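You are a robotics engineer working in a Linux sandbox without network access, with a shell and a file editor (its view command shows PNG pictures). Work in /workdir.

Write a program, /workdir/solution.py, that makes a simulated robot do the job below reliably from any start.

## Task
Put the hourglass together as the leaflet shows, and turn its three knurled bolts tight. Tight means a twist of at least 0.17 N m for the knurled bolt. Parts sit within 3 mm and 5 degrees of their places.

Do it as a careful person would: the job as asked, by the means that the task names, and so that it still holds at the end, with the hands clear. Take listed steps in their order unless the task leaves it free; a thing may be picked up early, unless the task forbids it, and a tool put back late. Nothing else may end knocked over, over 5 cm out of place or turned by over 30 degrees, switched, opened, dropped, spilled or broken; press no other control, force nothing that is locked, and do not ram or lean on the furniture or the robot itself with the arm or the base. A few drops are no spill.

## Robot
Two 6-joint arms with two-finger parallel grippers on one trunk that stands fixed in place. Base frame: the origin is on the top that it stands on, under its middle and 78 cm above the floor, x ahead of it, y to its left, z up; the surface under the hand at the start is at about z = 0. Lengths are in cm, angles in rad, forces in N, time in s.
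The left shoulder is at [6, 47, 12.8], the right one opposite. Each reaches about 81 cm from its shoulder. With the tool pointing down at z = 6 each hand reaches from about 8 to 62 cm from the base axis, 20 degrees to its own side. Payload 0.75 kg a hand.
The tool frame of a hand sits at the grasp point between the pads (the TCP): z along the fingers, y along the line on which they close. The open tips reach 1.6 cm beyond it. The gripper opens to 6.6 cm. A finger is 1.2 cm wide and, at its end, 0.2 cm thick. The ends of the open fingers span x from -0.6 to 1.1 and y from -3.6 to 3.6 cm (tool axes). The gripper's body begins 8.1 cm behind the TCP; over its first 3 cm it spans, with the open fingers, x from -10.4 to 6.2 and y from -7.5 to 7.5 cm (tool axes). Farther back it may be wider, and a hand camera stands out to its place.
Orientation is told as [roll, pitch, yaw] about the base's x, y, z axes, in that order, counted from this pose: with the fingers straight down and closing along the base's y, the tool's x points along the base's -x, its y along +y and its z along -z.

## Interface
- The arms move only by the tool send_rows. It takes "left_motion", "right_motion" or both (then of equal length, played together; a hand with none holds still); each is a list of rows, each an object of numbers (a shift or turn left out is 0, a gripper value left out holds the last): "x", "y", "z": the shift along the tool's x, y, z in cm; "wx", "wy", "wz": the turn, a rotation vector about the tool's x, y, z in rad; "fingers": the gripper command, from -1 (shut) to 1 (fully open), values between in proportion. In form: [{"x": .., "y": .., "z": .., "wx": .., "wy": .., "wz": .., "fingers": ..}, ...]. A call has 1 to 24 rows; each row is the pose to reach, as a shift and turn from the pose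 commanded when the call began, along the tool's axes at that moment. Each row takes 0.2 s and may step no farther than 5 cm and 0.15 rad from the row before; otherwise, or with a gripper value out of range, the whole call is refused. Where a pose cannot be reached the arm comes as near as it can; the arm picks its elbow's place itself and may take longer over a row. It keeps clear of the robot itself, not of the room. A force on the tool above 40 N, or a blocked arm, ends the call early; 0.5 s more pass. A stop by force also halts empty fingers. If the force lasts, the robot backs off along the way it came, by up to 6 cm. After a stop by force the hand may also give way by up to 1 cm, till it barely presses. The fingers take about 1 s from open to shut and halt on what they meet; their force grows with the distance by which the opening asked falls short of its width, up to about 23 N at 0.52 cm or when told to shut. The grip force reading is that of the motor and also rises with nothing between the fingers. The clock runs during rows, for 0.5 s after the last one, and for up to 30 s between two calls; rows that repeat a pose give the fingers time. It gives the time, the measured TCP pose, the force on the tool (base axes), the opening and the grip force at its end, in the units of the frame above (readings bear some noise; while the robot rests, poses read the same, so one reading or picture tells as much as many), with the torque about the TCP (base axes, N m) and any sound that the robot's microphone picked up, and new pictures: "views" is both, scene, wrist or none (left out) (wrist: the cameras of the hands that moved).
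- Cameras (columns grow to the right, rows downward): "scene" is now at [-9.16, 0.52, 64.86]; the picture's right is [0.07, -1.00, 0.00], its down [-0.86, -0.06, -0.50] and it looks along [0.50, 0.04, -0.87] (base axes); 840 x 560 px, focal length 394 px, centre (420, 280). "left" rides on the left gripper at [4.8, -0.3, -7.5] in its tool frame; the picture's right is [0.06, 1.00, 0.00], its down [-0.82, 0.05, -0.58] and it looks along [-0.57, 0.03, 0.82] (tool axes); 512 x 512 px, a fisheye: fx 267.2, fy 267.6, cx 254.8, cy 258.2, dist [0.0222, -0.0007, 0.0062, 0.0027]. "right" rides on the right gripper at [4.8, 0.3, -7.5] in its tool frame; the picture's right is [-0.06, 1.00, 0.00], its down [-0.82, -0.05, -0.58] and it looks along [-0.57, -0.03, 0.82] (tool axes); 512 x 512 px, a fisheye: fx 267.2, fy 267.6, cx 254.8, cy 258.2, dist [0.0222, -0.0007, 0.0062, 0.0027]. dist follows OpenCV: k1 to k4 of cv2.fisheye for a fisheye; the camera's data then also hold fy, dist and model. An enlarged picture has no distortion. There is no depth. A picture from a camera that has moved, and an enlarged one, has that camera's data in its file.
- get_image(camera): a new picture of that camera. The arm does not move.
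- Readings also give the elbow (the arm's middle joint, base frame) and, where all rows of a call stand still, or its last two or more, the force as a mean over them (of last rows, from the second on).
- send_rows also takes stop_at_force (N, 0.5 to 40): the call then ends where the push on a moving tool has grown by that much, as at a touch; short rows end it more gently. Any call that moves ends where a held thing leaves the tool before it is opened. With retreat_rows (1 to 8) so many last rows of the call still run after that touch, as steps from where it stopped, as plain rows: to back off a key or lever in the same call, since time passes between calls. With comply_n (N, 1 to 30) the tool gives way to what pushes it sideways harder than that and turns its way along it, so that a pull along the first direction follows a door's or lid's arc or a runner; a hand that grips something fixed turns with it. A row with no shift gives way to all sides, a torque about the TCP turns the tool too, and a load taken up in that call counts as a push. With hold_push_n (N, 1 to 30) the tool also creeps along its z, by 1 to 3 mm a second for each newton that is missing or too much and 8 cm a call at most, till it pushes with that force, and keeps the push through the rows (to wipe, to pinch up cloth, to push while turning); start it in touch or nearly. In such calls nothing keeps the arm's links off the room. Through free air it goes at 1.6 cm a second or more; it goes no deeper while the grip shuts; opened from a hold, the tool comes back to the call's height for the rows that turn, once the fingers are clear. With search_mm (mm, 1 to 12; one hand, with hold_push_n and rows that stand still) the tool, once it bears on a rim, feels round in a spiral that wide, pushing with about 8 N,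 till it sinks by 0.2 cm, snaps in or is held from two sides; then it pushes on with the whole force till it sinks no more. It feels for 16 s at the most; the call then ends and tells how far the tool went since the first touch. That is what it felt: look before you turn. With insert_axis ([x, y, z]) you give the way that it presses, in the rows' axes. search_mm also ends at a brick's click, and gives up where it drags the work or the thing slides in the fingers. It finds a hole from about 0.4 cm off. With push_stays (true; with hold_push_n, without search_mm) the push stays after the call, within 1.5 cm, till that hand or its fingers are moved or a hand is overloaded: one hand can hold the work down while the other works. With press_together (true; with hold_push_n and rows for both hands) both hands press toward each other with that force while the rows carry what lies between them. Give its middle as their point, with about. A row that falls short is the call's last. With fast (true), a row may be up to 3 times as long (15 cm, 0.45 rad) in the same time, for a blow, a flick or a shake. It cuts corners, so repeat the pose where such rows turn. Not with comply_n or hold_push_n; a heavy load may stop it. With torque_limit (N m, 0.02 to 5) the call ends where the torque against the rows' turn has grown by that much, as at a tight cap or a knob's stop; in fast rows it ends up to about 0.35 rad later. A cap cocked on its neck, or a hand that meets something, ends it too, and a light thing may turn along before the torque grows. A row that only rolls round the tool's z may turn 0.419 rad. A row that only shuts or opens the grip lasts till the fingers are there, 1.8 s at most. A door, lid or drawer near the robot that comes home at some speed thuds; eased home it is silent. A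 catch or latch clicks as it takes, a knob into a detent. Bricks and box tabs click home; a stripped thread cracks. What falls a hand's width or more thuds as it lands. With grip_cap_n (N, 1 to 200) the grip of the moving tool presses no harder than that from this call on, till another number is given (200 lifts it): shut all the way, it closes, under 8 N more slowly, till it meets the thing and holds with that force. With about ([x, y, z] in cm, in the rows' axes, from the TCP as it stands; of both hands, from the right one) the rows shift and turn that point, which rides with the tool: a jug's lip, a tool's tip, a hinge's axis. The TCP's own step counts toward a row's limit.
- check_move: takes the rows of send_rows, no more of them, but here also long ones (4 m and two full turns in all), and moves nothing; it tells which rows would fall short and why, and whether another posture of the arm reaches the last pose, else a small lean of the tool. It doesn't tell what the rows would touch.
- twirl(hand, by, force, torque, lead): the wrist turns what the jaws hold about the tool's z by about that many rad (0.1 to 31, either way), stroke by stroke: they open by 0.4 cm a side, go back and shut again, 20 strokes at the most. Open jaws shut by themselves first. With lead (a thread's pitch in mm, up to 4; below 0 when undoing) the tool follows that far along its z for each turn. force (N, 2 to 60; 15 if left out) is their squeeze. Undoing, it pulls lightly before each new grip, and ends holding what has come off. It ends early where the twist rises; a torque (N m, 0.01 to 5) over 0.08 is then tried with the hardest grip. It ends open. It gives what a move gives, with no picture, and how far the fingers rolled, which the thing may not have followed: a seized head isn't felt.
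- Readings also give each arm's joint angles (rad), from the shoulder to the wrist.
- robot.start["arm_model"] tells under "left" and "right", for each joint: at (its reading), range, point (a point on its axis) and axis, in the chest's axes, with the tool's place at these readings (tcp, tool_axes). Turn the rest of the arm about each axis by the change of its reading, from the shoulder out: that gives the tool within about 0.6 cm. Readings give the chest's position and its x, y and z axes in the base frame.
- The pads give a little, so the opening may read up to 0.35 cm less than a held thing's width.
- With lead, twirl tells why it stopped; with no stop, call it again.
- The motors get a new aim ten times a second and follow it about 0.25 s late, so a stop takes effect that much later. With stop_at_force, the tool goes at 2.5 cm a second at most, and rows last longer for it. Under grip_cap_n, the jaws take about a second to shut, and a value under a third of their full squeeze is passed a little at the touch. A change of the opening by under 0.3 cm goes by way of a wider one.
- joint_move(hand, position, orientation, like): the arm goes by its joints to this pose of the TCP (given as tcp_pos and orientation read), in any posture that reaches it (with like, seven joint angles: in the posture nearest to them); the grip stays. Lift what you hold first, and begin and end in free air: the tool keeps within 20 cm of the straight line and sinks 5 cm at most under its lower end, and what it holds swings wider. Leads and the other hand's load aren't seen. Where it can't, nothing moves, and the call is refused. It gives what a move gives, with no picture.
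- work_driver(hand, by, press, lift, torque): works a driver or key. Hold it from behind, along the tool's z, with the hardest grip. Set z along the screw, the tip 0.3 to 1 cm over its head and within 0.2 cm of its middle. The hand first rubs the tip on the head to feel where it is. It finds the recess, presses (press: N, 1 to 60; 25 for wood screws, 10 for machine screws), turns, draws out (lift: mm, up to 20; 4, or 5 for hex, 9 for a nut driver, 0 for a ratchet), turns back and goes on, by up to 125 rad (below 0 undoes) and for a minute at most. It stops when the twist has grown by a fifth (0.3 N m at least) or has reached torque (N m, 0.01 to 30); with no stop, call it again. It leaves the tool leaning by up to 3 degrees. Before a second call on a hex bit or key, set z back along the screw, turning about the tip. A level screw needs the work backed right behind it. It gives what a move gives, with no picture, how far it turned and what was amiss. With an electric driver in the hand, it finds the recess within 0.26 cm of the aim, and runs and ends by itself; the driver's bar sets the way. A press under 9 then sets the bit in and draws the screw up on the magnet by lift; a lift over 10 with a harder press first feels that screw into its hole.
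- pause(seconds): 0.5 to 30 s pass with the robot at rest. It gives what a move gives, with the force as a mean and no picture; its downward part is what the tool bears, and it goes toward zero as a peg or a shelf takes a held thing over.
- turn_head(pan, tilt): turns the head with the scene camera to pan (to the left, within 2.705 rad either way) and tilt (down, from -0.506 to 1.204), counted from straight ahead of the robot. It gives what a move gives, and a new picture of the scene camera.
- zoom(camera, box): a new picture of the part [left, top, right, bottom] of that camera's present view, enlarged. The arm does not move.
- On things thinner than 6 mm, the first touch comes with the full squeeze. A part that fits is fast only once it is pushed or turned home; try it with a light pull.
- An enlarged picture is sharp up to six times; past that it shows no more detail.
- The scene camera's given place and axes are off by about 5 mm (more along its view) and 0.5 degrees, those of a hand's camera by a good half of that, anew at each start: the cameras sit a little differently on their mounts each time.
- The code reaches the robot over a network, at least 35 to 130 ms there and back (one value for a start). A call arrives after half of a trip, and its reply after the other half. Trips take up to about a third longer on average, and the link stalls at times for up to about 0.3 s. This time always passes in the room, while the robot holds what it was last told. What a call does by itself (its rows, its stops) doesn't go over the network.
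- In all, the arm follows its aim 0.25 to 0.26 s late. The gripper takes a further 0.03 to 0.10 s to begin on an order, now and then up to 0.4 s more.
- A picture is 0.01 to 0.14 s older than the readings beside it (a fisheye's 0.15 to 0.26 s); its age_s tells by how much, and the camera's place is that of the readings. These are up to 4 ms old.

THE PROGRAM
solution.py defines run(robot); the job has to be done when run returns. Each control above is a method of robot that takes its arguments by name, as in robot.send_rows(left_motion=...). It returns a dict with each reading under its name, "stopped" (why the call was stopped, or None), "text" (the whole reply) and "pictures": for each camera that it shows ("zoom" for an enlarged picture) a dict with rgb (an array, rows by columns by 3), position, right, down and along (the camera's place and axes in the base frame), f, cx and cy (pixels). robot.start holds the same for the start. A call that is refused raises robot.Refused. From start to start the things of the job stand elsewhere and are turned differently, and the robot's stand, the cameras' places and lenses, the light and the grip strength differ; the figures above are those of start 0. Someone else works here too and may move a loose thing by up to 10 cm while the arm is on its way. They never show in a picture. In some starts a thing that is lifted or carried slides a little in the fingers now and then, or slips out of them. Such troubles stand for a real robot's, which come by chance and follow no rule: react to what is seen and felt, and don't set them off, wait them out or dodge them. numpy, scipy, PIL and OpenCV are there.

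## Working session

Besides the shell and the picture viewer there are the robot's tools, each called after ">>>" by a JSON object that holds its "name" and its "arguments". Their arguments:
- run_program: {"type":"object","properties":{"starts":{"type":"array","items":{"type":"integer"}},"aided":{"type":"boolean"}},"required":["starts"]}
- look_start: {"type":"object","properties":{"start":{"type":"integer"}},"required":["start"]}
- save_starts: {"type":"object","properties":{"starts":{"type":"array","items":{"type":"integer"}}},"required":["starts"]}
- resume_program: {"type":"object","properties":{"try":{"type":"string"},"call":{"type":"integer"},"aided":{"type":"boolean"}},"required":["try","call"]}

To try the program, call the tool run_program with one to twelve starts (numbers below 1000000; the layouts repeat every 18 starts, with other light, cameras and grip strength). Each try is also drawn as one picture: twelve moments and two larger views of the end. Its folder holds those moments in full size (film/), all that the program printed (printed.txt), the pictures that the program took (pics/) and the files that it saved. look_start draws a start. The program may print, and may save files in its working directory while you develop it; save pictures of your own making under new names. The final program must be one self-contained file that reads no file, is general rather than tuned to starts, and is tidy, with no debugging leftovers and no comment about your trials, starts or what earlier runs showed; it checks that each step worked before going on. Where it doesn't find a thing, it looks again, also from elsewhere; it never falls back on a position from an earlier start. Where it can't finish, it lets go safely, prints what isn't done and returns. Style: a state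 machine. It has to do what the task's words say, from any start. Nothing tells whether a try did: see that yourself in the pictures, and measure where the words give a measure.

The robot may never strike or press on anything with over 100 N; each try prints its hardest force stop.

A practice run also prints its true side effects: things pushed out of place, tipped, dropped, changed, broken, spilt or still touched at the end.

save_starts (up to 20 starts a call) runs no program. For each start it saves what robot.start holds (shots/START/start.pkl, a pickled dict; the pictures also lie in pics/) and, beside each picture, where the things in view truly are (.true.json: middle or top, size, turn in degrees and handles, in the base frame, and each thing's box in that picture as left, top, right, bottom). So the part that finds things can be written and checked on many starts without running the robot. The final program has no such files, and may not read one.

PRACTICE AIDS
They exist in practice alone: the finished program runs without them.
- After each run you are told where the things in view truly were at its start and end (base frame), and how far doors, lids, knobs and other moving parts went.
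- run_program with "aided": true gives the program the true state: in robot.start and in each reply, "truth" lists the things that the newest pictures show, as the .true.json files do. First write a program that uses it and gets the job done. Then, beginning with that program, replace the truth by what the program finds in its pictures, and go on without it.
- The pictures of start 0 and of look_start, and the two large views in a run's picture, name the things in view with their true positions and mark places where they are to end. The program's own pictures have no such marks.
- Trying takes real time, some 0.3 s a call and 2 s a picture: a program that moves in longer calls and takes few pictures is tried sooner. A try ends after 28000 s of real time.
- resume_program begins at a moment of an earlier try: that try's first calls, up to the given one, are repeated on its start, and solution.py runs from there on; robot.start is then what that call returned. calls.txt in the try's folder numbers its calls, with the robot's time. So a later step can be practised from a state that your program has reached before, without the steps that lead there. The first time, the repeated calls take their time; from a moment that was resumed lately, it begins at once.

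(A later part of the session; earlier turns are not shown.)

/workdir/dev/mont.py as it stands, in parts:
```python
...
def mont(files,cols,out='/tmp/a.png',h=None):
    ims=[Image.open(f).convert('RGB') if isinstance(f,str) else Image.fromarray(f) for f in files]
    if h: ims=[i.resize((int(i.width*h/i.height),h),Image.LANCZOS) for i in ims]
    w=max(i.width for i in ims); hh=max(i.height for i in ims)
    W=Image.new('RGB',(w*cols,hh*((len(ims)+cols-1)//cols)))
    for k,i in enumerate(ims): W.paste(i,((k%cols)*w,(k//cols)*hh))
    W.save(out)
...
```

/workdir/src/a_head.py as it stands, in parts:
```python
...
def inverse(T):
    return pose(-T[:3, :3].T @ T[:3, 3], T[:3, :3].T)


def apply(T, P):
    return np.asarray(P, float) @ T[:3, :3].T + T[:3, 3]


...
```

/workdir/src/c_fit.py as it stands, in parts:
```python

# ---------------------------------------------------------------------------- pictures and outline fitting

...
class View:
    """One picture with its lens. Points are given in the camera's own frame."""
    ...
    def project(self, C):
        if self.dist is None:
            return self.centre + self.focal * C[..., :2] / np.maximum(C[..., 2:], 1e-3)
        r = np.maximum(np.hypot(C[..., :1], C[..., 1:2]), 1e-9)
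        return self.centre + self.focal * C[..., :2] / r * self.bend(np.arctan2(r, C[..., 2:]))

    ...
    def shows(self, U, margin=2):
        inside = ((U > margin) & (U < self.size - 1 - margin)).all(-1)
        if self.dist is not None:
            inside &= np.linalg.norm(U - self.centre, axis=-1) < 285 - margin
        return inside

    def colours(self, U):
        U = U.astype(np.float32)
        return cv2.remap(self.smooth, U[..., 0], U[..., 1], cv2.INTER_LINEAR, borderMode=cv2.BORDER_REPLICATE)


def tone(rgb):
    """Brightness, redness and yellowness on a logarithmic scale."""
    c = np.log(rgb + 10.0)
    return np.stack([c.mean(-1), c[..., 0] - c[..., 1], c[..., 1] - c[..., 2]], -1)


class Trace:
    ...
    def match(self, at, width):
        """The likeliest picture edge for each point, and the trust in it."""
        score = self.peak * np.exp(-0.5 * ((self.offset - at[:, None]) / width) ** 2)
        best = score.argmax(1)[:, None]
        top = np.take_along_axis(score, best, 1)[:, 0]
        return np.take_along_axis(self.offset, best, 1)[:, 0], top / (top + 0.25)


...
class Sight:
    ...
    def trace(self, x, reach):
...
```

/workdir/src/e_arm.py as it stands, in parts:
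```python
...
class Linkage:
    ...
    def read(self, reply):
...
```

View /tmp/a.png

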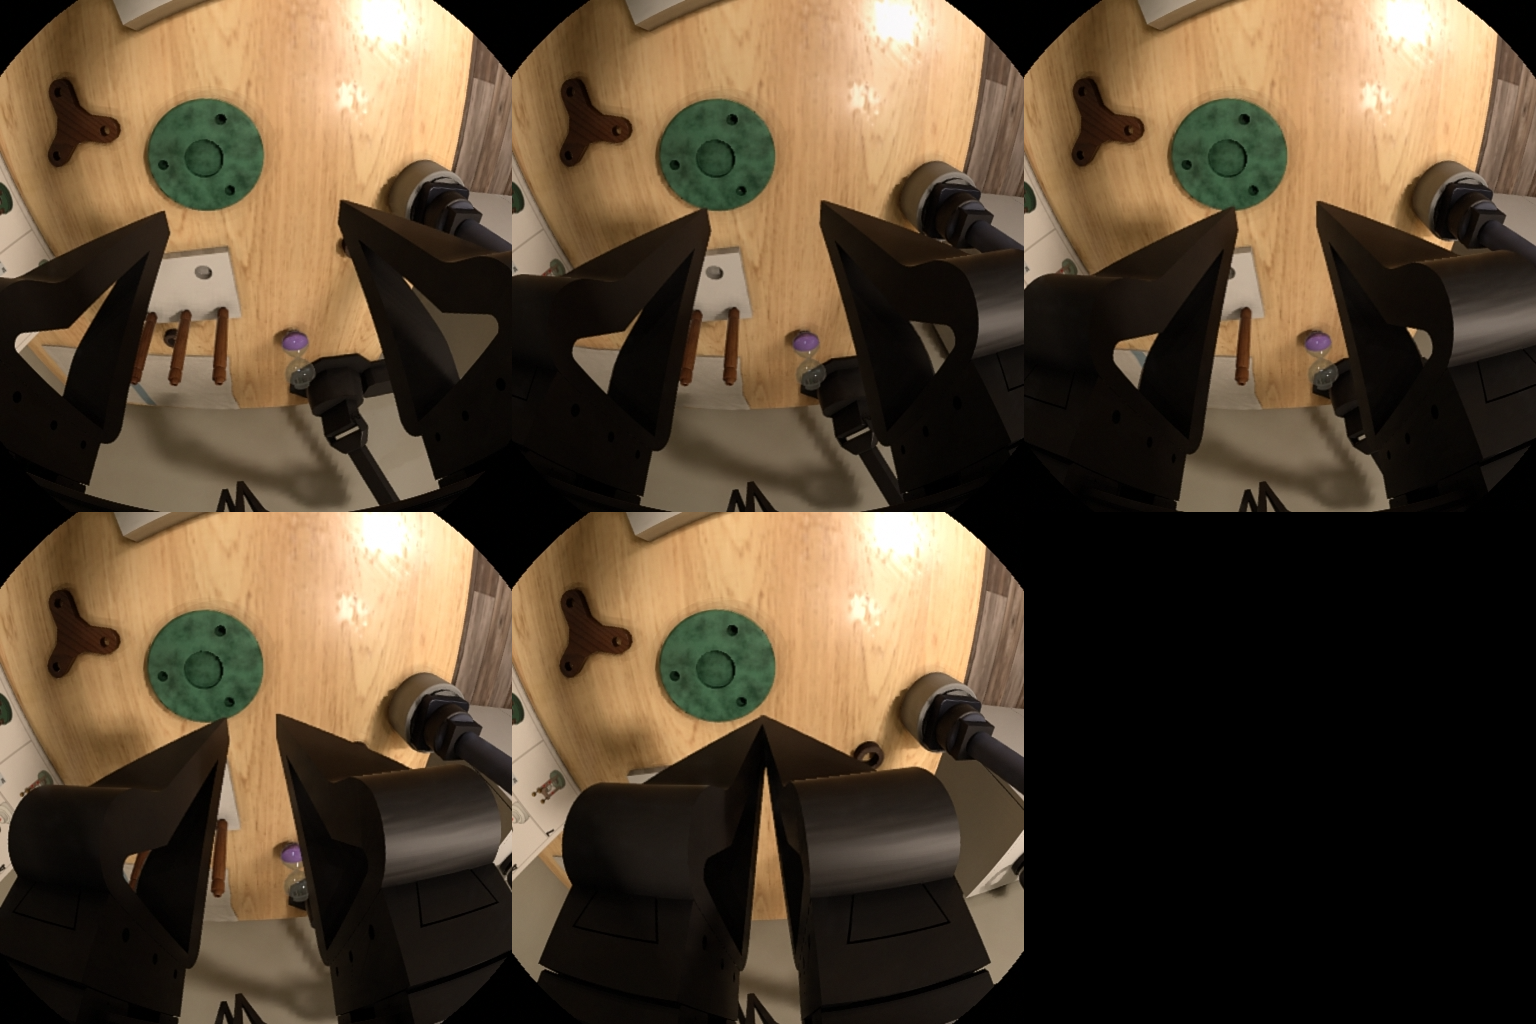

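View /tmp/b.png

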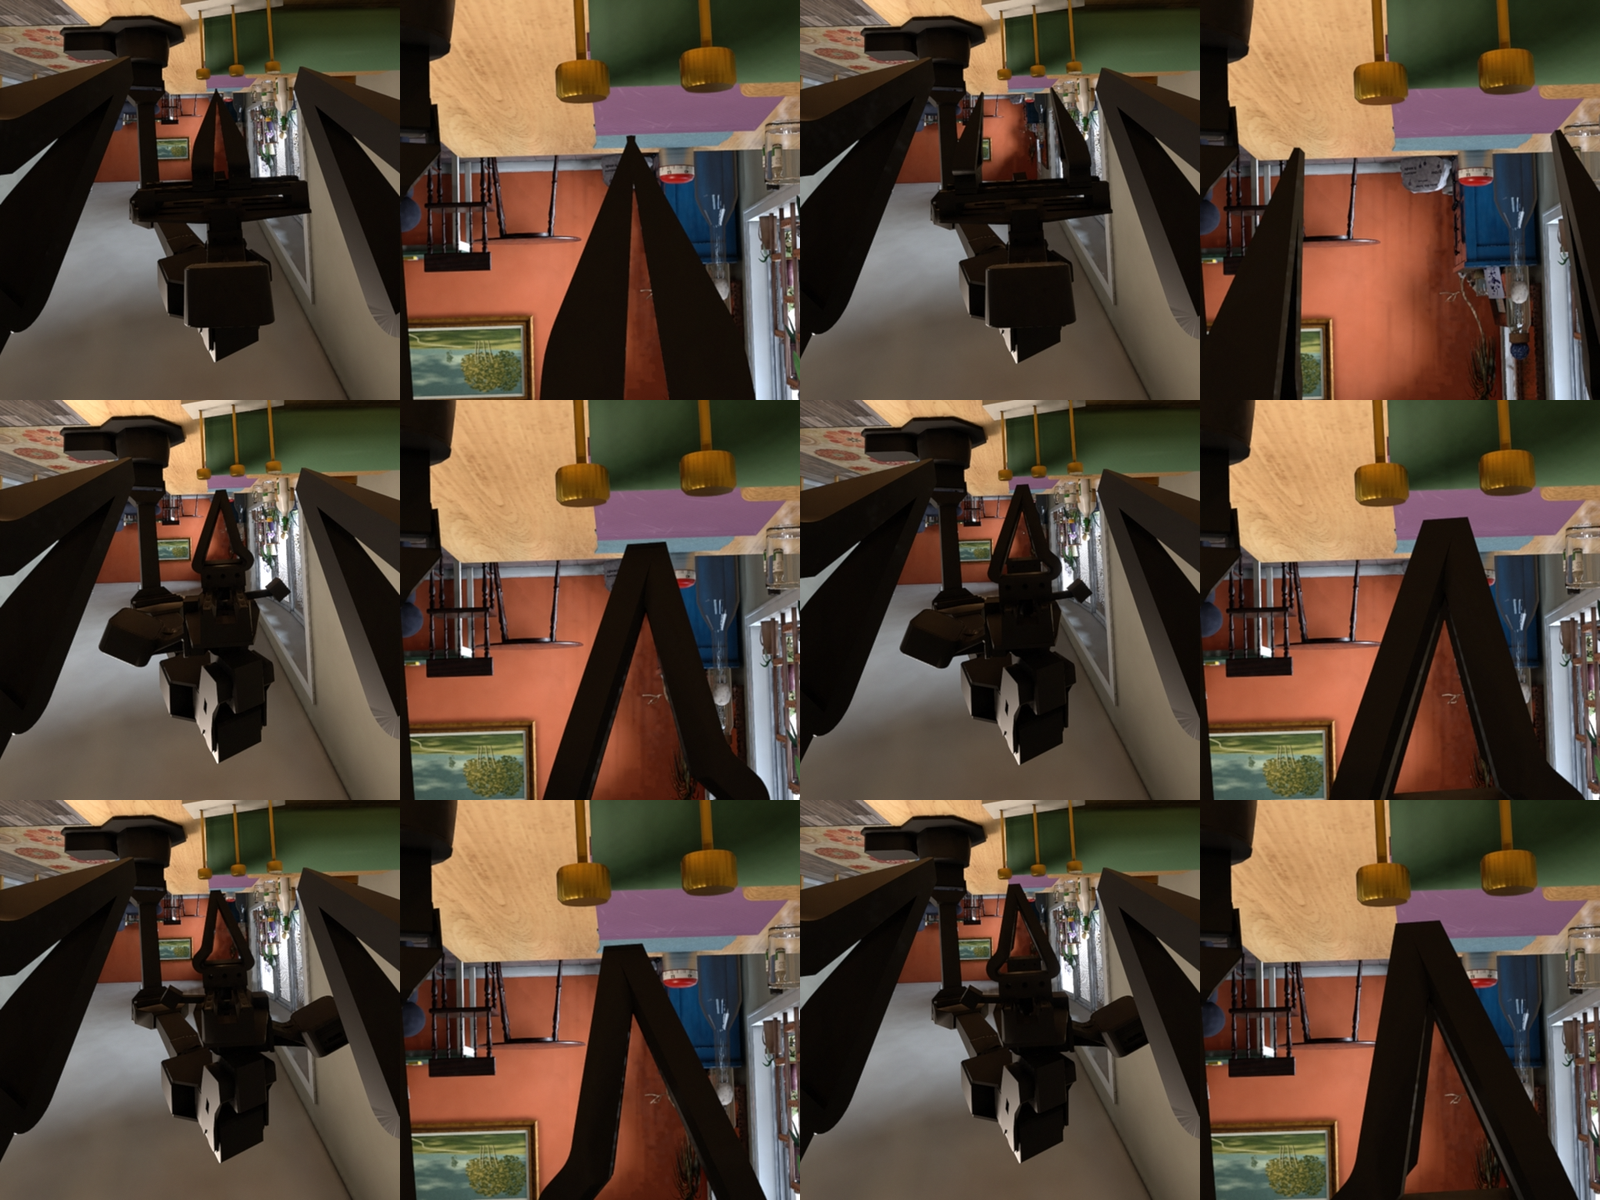

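View /workdir/start0/pics/000_scene.png

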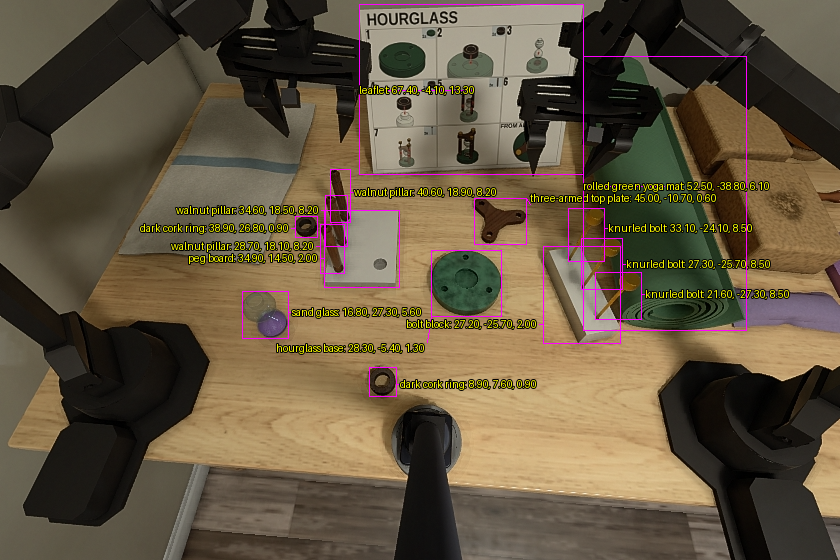

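```bash
cd /workdir; cat > dev/dv.py <<'E'
import sys,glob,pickle,os,time,json
sys.path.insert(0,'/workdir/dev'); from mont import mont
for f in sorted(glob.glob('/workdir/src/*.py')): exec(compile(open(f).read(),f,'exec'))
np.set_printoptions(precision=3,suppress=True,linewidth=170)
exec(open('/workdir/dev/draw.py').read())
E
cat > dev/draw.py <<'E'
def bright(rgb,gain=1.4): return np.clip(255*(rgb/255.)**(1/gain),0,255).astype(np.uint8)
def draw(sights,x,scale=1,crop=False,gain=1.4,rad=14):
    v=sights[0].view
    im=cv2.resize(bright(v.rgb,gain),None,fx=scale,fy=scale,interpolation=cv2.INTER_CUBIC); al=[]
    for s in sights:
        t=s.trace(x,3)
        if not t.count: continue
        tg,tr=t.match(np.zeros(t.count),1.2); al.append(t.start)
        for u,a,b in zip(t.start,tg,tr):
            c=(0,255,0) if b>0.3 and abs(a)<1.3 else (255,0,255)
            cv2.circle(im,tuple(int(k) for k in np.round(((u+.5)*scale-.5)*16)),rad,c,-1,cv2.LINE_AA,4)
    if crop and al:
        al=np.vstack(al)*scale; c=(al.min(0)+al.max(0))/2; h=max(al.max(0)-al.min(0))/2+20
        im=cv2.getRectSubPix(im,(int(2*h),int(2*h)),tuple(c)); im=cv2.resize(im,(crop,crop),interpolation=cv2.INTER_AREA if 2*h>crop else cv2.INTER_CUBIC)
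    return im
def rectify(view,cam,o,ex,ey,w,h,s=60,grid=1,gain=1.5):
    a,b=np.meshgrid(np.arange(-w*s,w*s)/s,np.arange(-h*s,h*s)/s)
    P=np.array(o)+a[...,None]*np.array(ex)+b[...,None]*np.array(ey)
    u=view.project(apply(inverse(cam),P)).astype(np.float32)
    im=bright(cv2.remap(view.rgb,u[...,0],u[...,1],cv2.INTER_CUBIC),gain)
    if grid:
        for i in np.arange(-int(w),int(w)+.01,grid):
            for j in np.arange(-int(h),int(h)+.01,grid): cv2.drawMarker(im,(int((i+w)*s),int((j+h)*s)),(255,0,255),cv2.MARKER_CROSS,7)
    return im
E
cat > /tmp/v.py <<'E'
exec(open('/workdir/dev/dv.py').read())
L=pickle.load(open('/workdir/runs/005_start0/log.pkl','rb'))
ims=[]
for i,l in enumerate(L):
    if l['tag']:
        print(i,l['name'],l['tag'],list(l['r'].get('pictures',{}).keys()),l['kw'].get('camera'))
        if l['name']=='zoom' and l['tag']!='geo':
            im=bright(l['r']['pictures']['zoom']['rgb']); cv2.putText(im,str(i),(5,30),0,1,(255,255,255),2); ims.append(im)
mont(ims,4,h=400)
print(json.load(open('/workdir/shots/0/pics/000_scene.true.json')))
E
python3 /tmp/v.py
```

```text
2 get_image geo ['scene'] scene
3 zoom geo ['zoom'] scene
6 get_image err ['right'] right
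8 get_image err ['right'] right
10 get_image err ['right'] right
13 get_image err ['right'] right
15 get_image err ['right'] right
18 get_image err ['right'] right
21 get_image err ['right'] right
24 get_image err ['right'] right
28 get_image err ['right'] right
31 get_image err ['right'] right
33 get_image err ['right'] right
37 get_image err ['left'] left
39 get_image err ['left'] left
42 get_image err ['left'] left
45 get_image err ['left'] left
47 get_image err ['left'] left
49 get_image err ['left'] left
52 get_image err ['left'] left
55 get_image err ['left'] left
57 get_image err ['left'] left
61 get_image pillar ['left'] left
62 zoom pillar ['zoom'] left
68 get_image glass side ['right'] right
69 zoom glass side ['zoom'] right
72 get_image pillar side ['right'] right
73 zoom pillar side ['zoom'] right
74 zoom pillar side ['zoom'] right
75 zoom pillar side ['zoom'] right
82 get_image bolt side ['left'] left
83 zoom bolt side ['zoom'] left
84 zoom bolt side ['zoom'] left
{'time_s': 0.0, 'things': [{'name': 'hourglass base', 'centre': [28.3, -5.4, 1.3], 'size': [12.8, 12.8, 2.5], 'yaw': -87.0, 'tilt': 0, 'foot_top_z': [0.0, 2.5], 'box': [431, 250, 501, 316]}, {'name': 'dark cork ring', 'centre': [8.9, 7.6, 0.9], 'size': [4.2, 4.2, 1.7], 'yaw': -57.0, 'tilt': 0, 'foot_top_z': [0.0, 1.7], 'box': [369, 367, 396, 396]}, {'name': 'dark cork ring', 'centre': [38.9, 26.8, 0.9], 'size': [4.2, 4.2, 1.7], 'yaw': -47.0, 'tilt': 0, 'foot_top_z': [0.0, 1.7], 'box': [295, 216, 317, 237]}, {'name': 'sand glass', 'centre': [16.8, 27.3, 5.6], 'size': [5.0, 5.0, 11.2], 'yaw': -3.0, 'tilt': 0, 'foot_top_z': [0.0, 11.2], 'box': [242, 291, 288, 338]}, {'name': 'walnut pillar', 'centre': [28.7, 18.1, 8.2], 'size': [1.8, 1.8, 13.1], 'yaw': -86.0, 'tilt': 0, 'foot_top_z': [1.6, 14.7], 'box':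 [320, 224, 344, 273]}, {'name': 'walnut pillar', 'centre': [34.6, 18.5, 8.2], 'size': [1.8, 1.8, 13.1], 'yaw': -86.0, 'tilt': 0, 'foot_top_z': [1.6, 14.7], 'box': [325, 195, 347, 246]}, {'name': 'walnut pillar', 'centre': [40.6, 18.9, 8.2], 'size': [1.8, 1.8, 13.1], 'yaw': -86.0, 'tilt': 0, 'foot_top_z': [1.6, 14.7], 'box': [330, 169, 350, 222]}, {'name': 'three-armed top plate', 'centre': [45.0, -10.7, 0.6], 'size': [11.1, 10.0, 1.2], 'yaw': -49.0, 'tilt': 0, 'foot_top_z': [0.0, 1.2], 'box': [474, 198, 526, 244]}, {'name': 'knurled bolt', 'centre': [21.6, -27.3, 8.5], 'size': [2.5, 2.5, 15.8], 'yaw': -74.0, 'tilt': 1, 'foot_top_z': [0.6, 16.5], 'box': [595, 272, 641, 319]}, {'name': 'knurled bolt', 'centre': [27.3, -25.7, 8.5], 'size': [2.5, 2.5, 15.8], 'yaw': -74.0, 'tilt': 1, 'foot_top_z': [0.6, 16.5], 'box': [581, 238, 622, 289]}, {'name': 'knurled bolt', 'centre': [33.1, -24.1, 8.5], 'size': [2.5, 2.5, 15.8], 'yaw': -74.0, 'tilt': 1, 'foot_top_z': [0.6, 16.5], 'box': [568, 208, 604, 261]}, {'name': 'bolt block', 'centre': [27.2, -25.7, 2.0], 'size': [6.0, 17.0, 4.0], 'yaw': -74.0, 'tilt': 0, 'foot_top_z': [0.0, 4.0], 'box': [543, 246, 620, 343]}, {'name': 'peg board', 'centre': [34.9, 14.5, 2.0], 'size': [13.0, 17.0, 4.0], 'yaw': -86.0, 'tilt': 0, 'foot_top_z': [0.0, 4.0], 'box': [324, 210, 399, 287]}, {'name': 'rolled green yoga mat', 'centre': [52.5, -38.8, 6.1], 'corners': [[83.0, -50.2, 6.2], [83.0, -31.4, 5.9], [22.0, -31.4, 6.0], [22.0, -50.2, 6.1]], 'top_z': 12.9, 'own_corners': [[83.0, -35.7, 5.6], [22.0, -35.7, 5.5], [22.0, -50.2, 6.1], [83.0, -50.2, 6.2]], 'lies_open': 0.11, 'box': [583, 56, 746, 330]}, {'name': 'leaflet', 'centre': [67.4, -4.1, 13.3], 'size': [42.0, 19.3, 26.5], 'yaw': -82.0, 'tilt': 0, 'foot_top_z': [0.0, 26.5], 'box': [359, 4, 583, 174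]}]}
```

View /tmp/a.png

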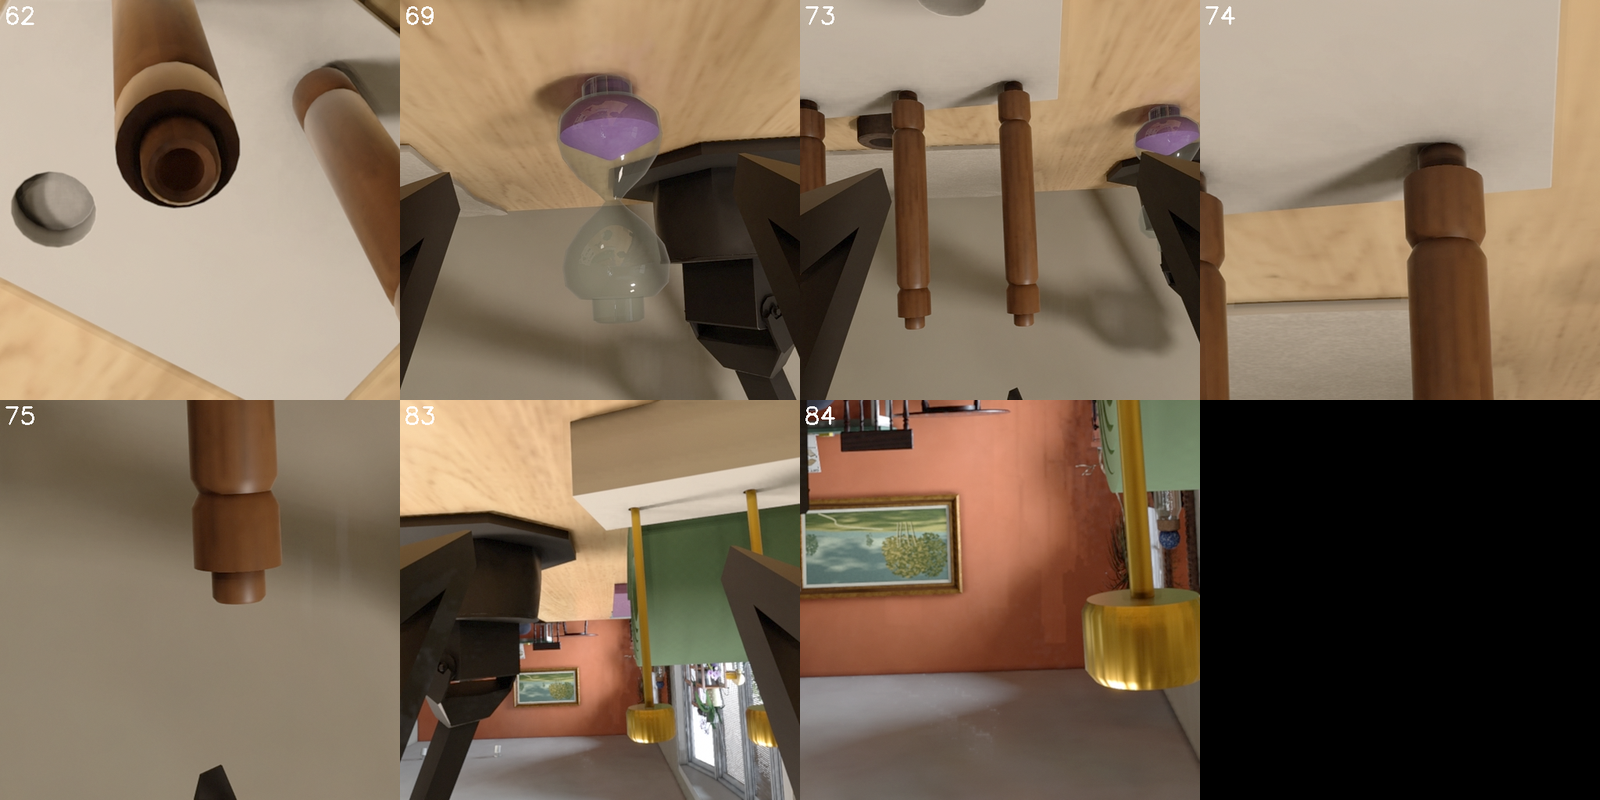

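```bash
cd /workdir; cat > /tmp/v.py <<'E'
exec(open('/workdir/dev/dv.py').read())
ims=[];stats={}
for k in range(18):
    S=pickle.load(open(f'/workdir/shots/{k}/start.pkl','rb')); v=View(S['pictures']['scene'])
    T=json.load(open(f'/workdir/shots/{k}/pics/000_scene.true.json'))['things']
    g=np.stack(np.meshgrid(np.arange(5,50,1.),np.arange(-20,25,1.),[0.]),-1).reshape(-1,1,3)
    ref=np.median(v.colours(v.project(apply(inverse(v.given),g))).reshape(-1,3),0)
    out=[]
    for side in ('left','right'):
        w=View(S['pictures'][side]); U=w.project(apply(inverse(w.given),g)); c=w.colours(U)[w.shows(U)&(U[...,1]<200)]
        out.append(np.median(c,0))
    print(k,ref.round(),tone(ref).round(2),tone(out[0]).round(2),tone(out[1]).round(2))
    if k%2==0 and k<18: ims.append(cv2.resize(v.rgb,None,fx=.65,fy=.65,interpolation=cv2.INTER_AREA))
mont(ims,3)
E
python3 /tmp/v.py
```

```text
0 [164. 137.  93.] [4.93 0.17 0.36] [5.05 0.21 0.36] [5.   0.23 0.37]
1 [204. 161. 117.] [5.12 0.23 0.29] [5.14 0.23 0.3 ] [5.08 0.19 0.28]
2 [204. 160. 103.] [5.08 0.23 0.4 ] [5.11 0.26 0.4 ] [4.93 0.18 0.36]
3 [196. 148.  99.] [5.03 0.26 0.37] [5.04 0.28 0.34] [5.08 0.22 0.34]
4 [180. 146. 101.] [5.   0.2  0.34] [4.98 0.21 0.33] [4.98 0.17 0.33]
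5 [158. 125.  85.] [4.86 0.21 0.35] [4.99 0.17 0.33] [5.05 0.16 0.3 ]
6 [181. 139.  92.] [4.96 0.25 0.38] [4.98 0.2  0.32] [4.91 0.26 0.38]
7 [156. 119.  81.] [4.83 0.25 0.36] [5.13 0.26 0.37] [4.99 0.17 0.33]
8 [219. 175. 128.] [5.19 0.21 0.3 ] [5.17 0.19 0.28] [5.21 0.22 0.33]
9 [206. 157. 107.] [5.09 0.26 0.36] [5.18 0.29 0.36] [5.3  0.23 0.35]
10 [176. 138.  94.] [4.96 0.23 0.36] [5.08 0.25 0.34] [5.15 0.24 0.37]
11 [184. 148. 103.] [5.02 0.2  0.34] [5.11 0.2  0.32] [5.06 0.17 0.31]
12 [161. 117.  71.] [4.79 0.29 0.45] [5.06 0.23 0.38] [5.03 0.23 0.39]
13 [196. 152. 100.] [5.04 0.24 0.39] [5.02 0.21 0.35] [5.12 0.25 0.39]
14 [214. 167. 111.] [5.13 0.23 0.38] [5.1  0.25 0.36] [5.21 0.23 0.36]
15 [190. 142.  92.] [4.98 0.28 0.39] [5.08 0.18 0.34] [4.94 0.18 0.36]
16 [193. 151. 101.] [5.03 0.23 0.37] [5.14 0.22 0.35] [5.16 0.24 0.38]
17 [214. 172. 117.] [5.15 0.21 0.36] [5.06 0.2  0.34] [5.1  0.21 0.37]
```

View /tmp/a.png

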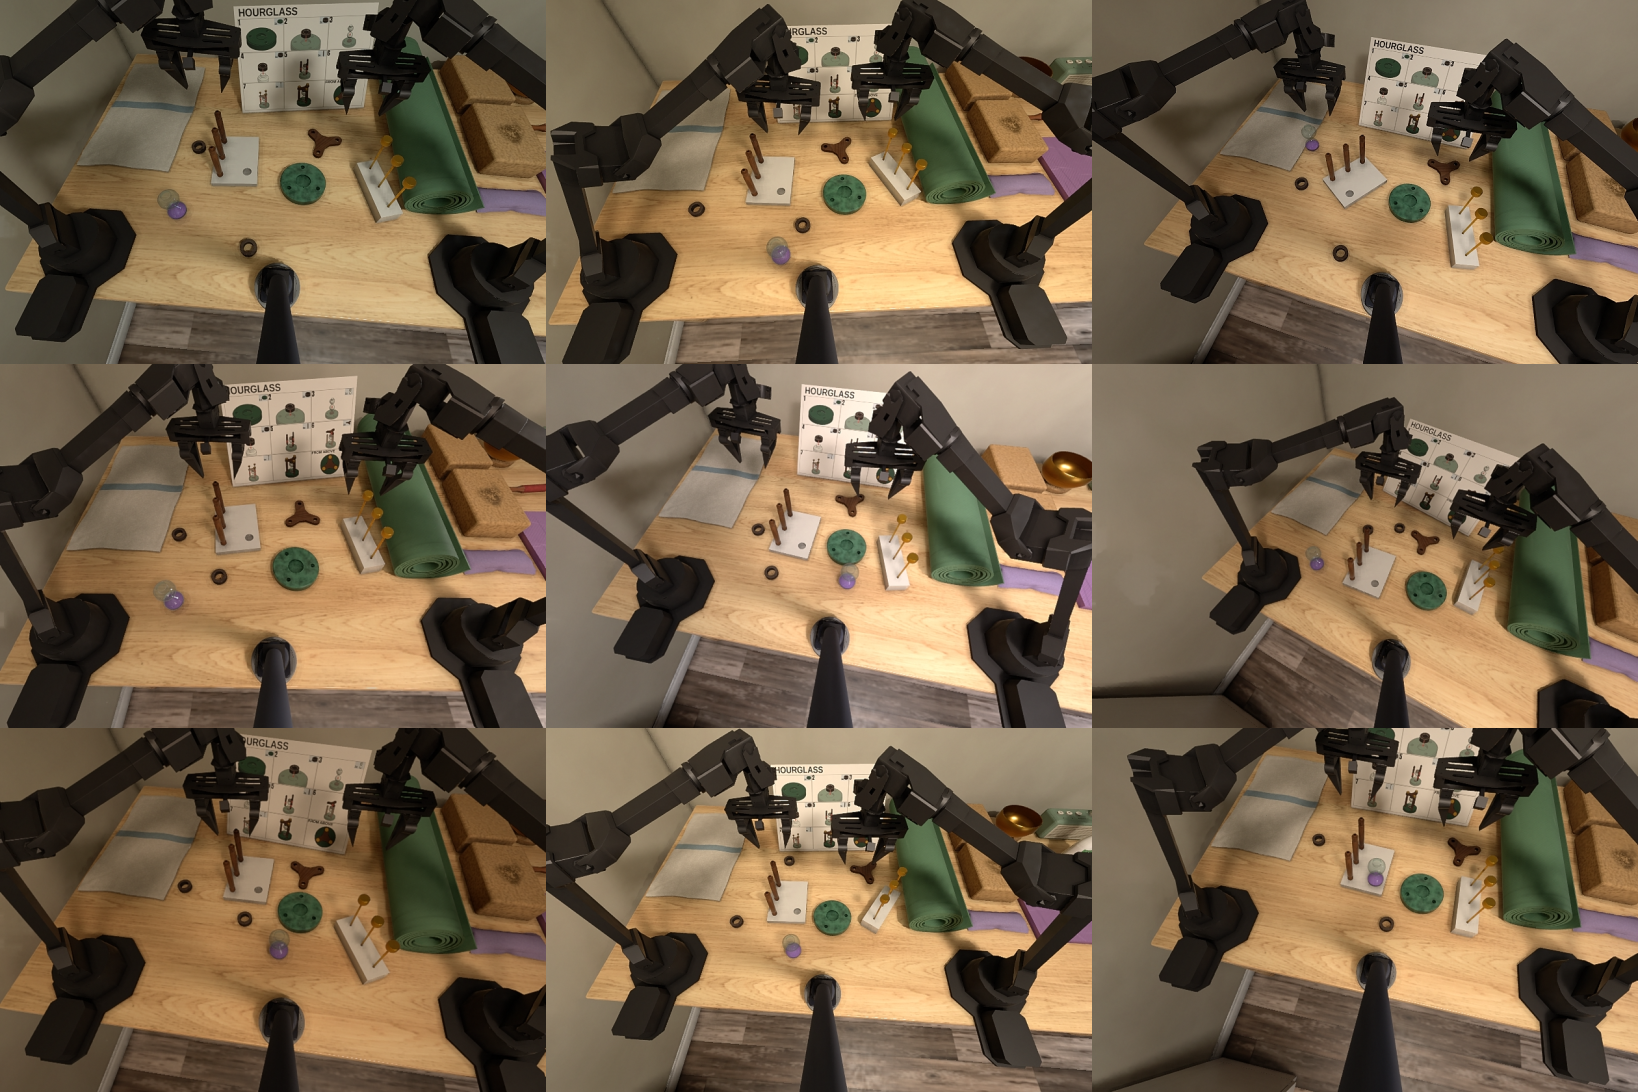

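```bash
cd /workdir; python3 -c "import matplotlib; print(matplotlib.__version__)"; cat > /tmp/v.py <<'E'
exec(open('/workdir/dev/dv.py').read())
P={}
for k in range(18):
    S=pickle.load(open(f'/workdir/shots/{k}/start.pkl','rb'))
    for cam in ('scene','left','right'):
        v=View(S['pictures'][cam]); T=json.load(open(f'/workdir/shots/{k}/pics/000_{cam}.true.json'))['things']
        g=np.stack(np.meshgrid(np.arange(5,50,1.),np.arange(-20,25,1.),[0.]),-1).reshape(-1,1,3)
        U=v.project(apply(inverse(v.given),g)); c=v.colours(U)[v.shows(U)&((U[...,1]<200)|(cam=='scene'))]
        ref=tone(np.median(c,0)); t=tone(cv2.GaussianBlur(v.rgb.astype(np.float32),(0,0),.5))-ref
        for th in T:
            if 'box' not in th: continue
            l,u,r,b=th['box']; q=t[max(u,0):b,max(l,0):r].reshape(-1,3)
            if len(q): P.setdefault(th['name'],[]).append(q[np.random.randint(len(q),size=1500)])
ims=[]
for n in ['hourglass base','dark cork ring','sand glass','walnut pillar','three-armed top plate','knurled bolt']:
    q=np.vstack(P[n])
    for (a,ra),(b,rb) in (((1,(-1,.8)),(2,(-1,1.2))),((1,(-1,.8)),(0,(-2.5,.7))),((2,(-1,1.2)),(0,(-2.5,.7)))):
        H=np.histogram2d(q[:,b],q[:,a],(130,130),(rb,ra))[0][::-1]; H=np.log1p(H); im=cv2.applyColorMap((255*H/H.max()).astype(np.uint8),cv2.COLORMAP_JET)[...,::-1]; im=cv2.resize(im,(260,260),interpolation=cv2.INTER_NEAREST)
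        for s in np.arange(-2.5,1.3,.5):
            x=int((s-ra[0])/(ra[1]-ra[0])*260); y=int((rb[1]-s)/(rb[1]-rb[0])*260); c=(255,255,255) if s==0 else (130,130,130)
            cv2.line(im,(x,0),(x,260),c); cv2.line(im,(0,y),(260,y),c)
        cv2.putText(im,n[:14]+' '+'BRY'[a]+'BRY'[b],(3,14),0,.45,(255,255,255)); cv2.rectangle(im,(0,0),(259,259),(0,0,0),2); ims.append(im)
mont(ims,6)
E
python3 /tmp/v.py
```

```text
Traceback (most recent call last):
  File "<string>", line 1, in <module>
    import matplotlib; print(matplotlib.__version__)
    ^^^^^^^^^^^^^^^^^
ModuleNotFoundError: No module named 'matplotlib'
```

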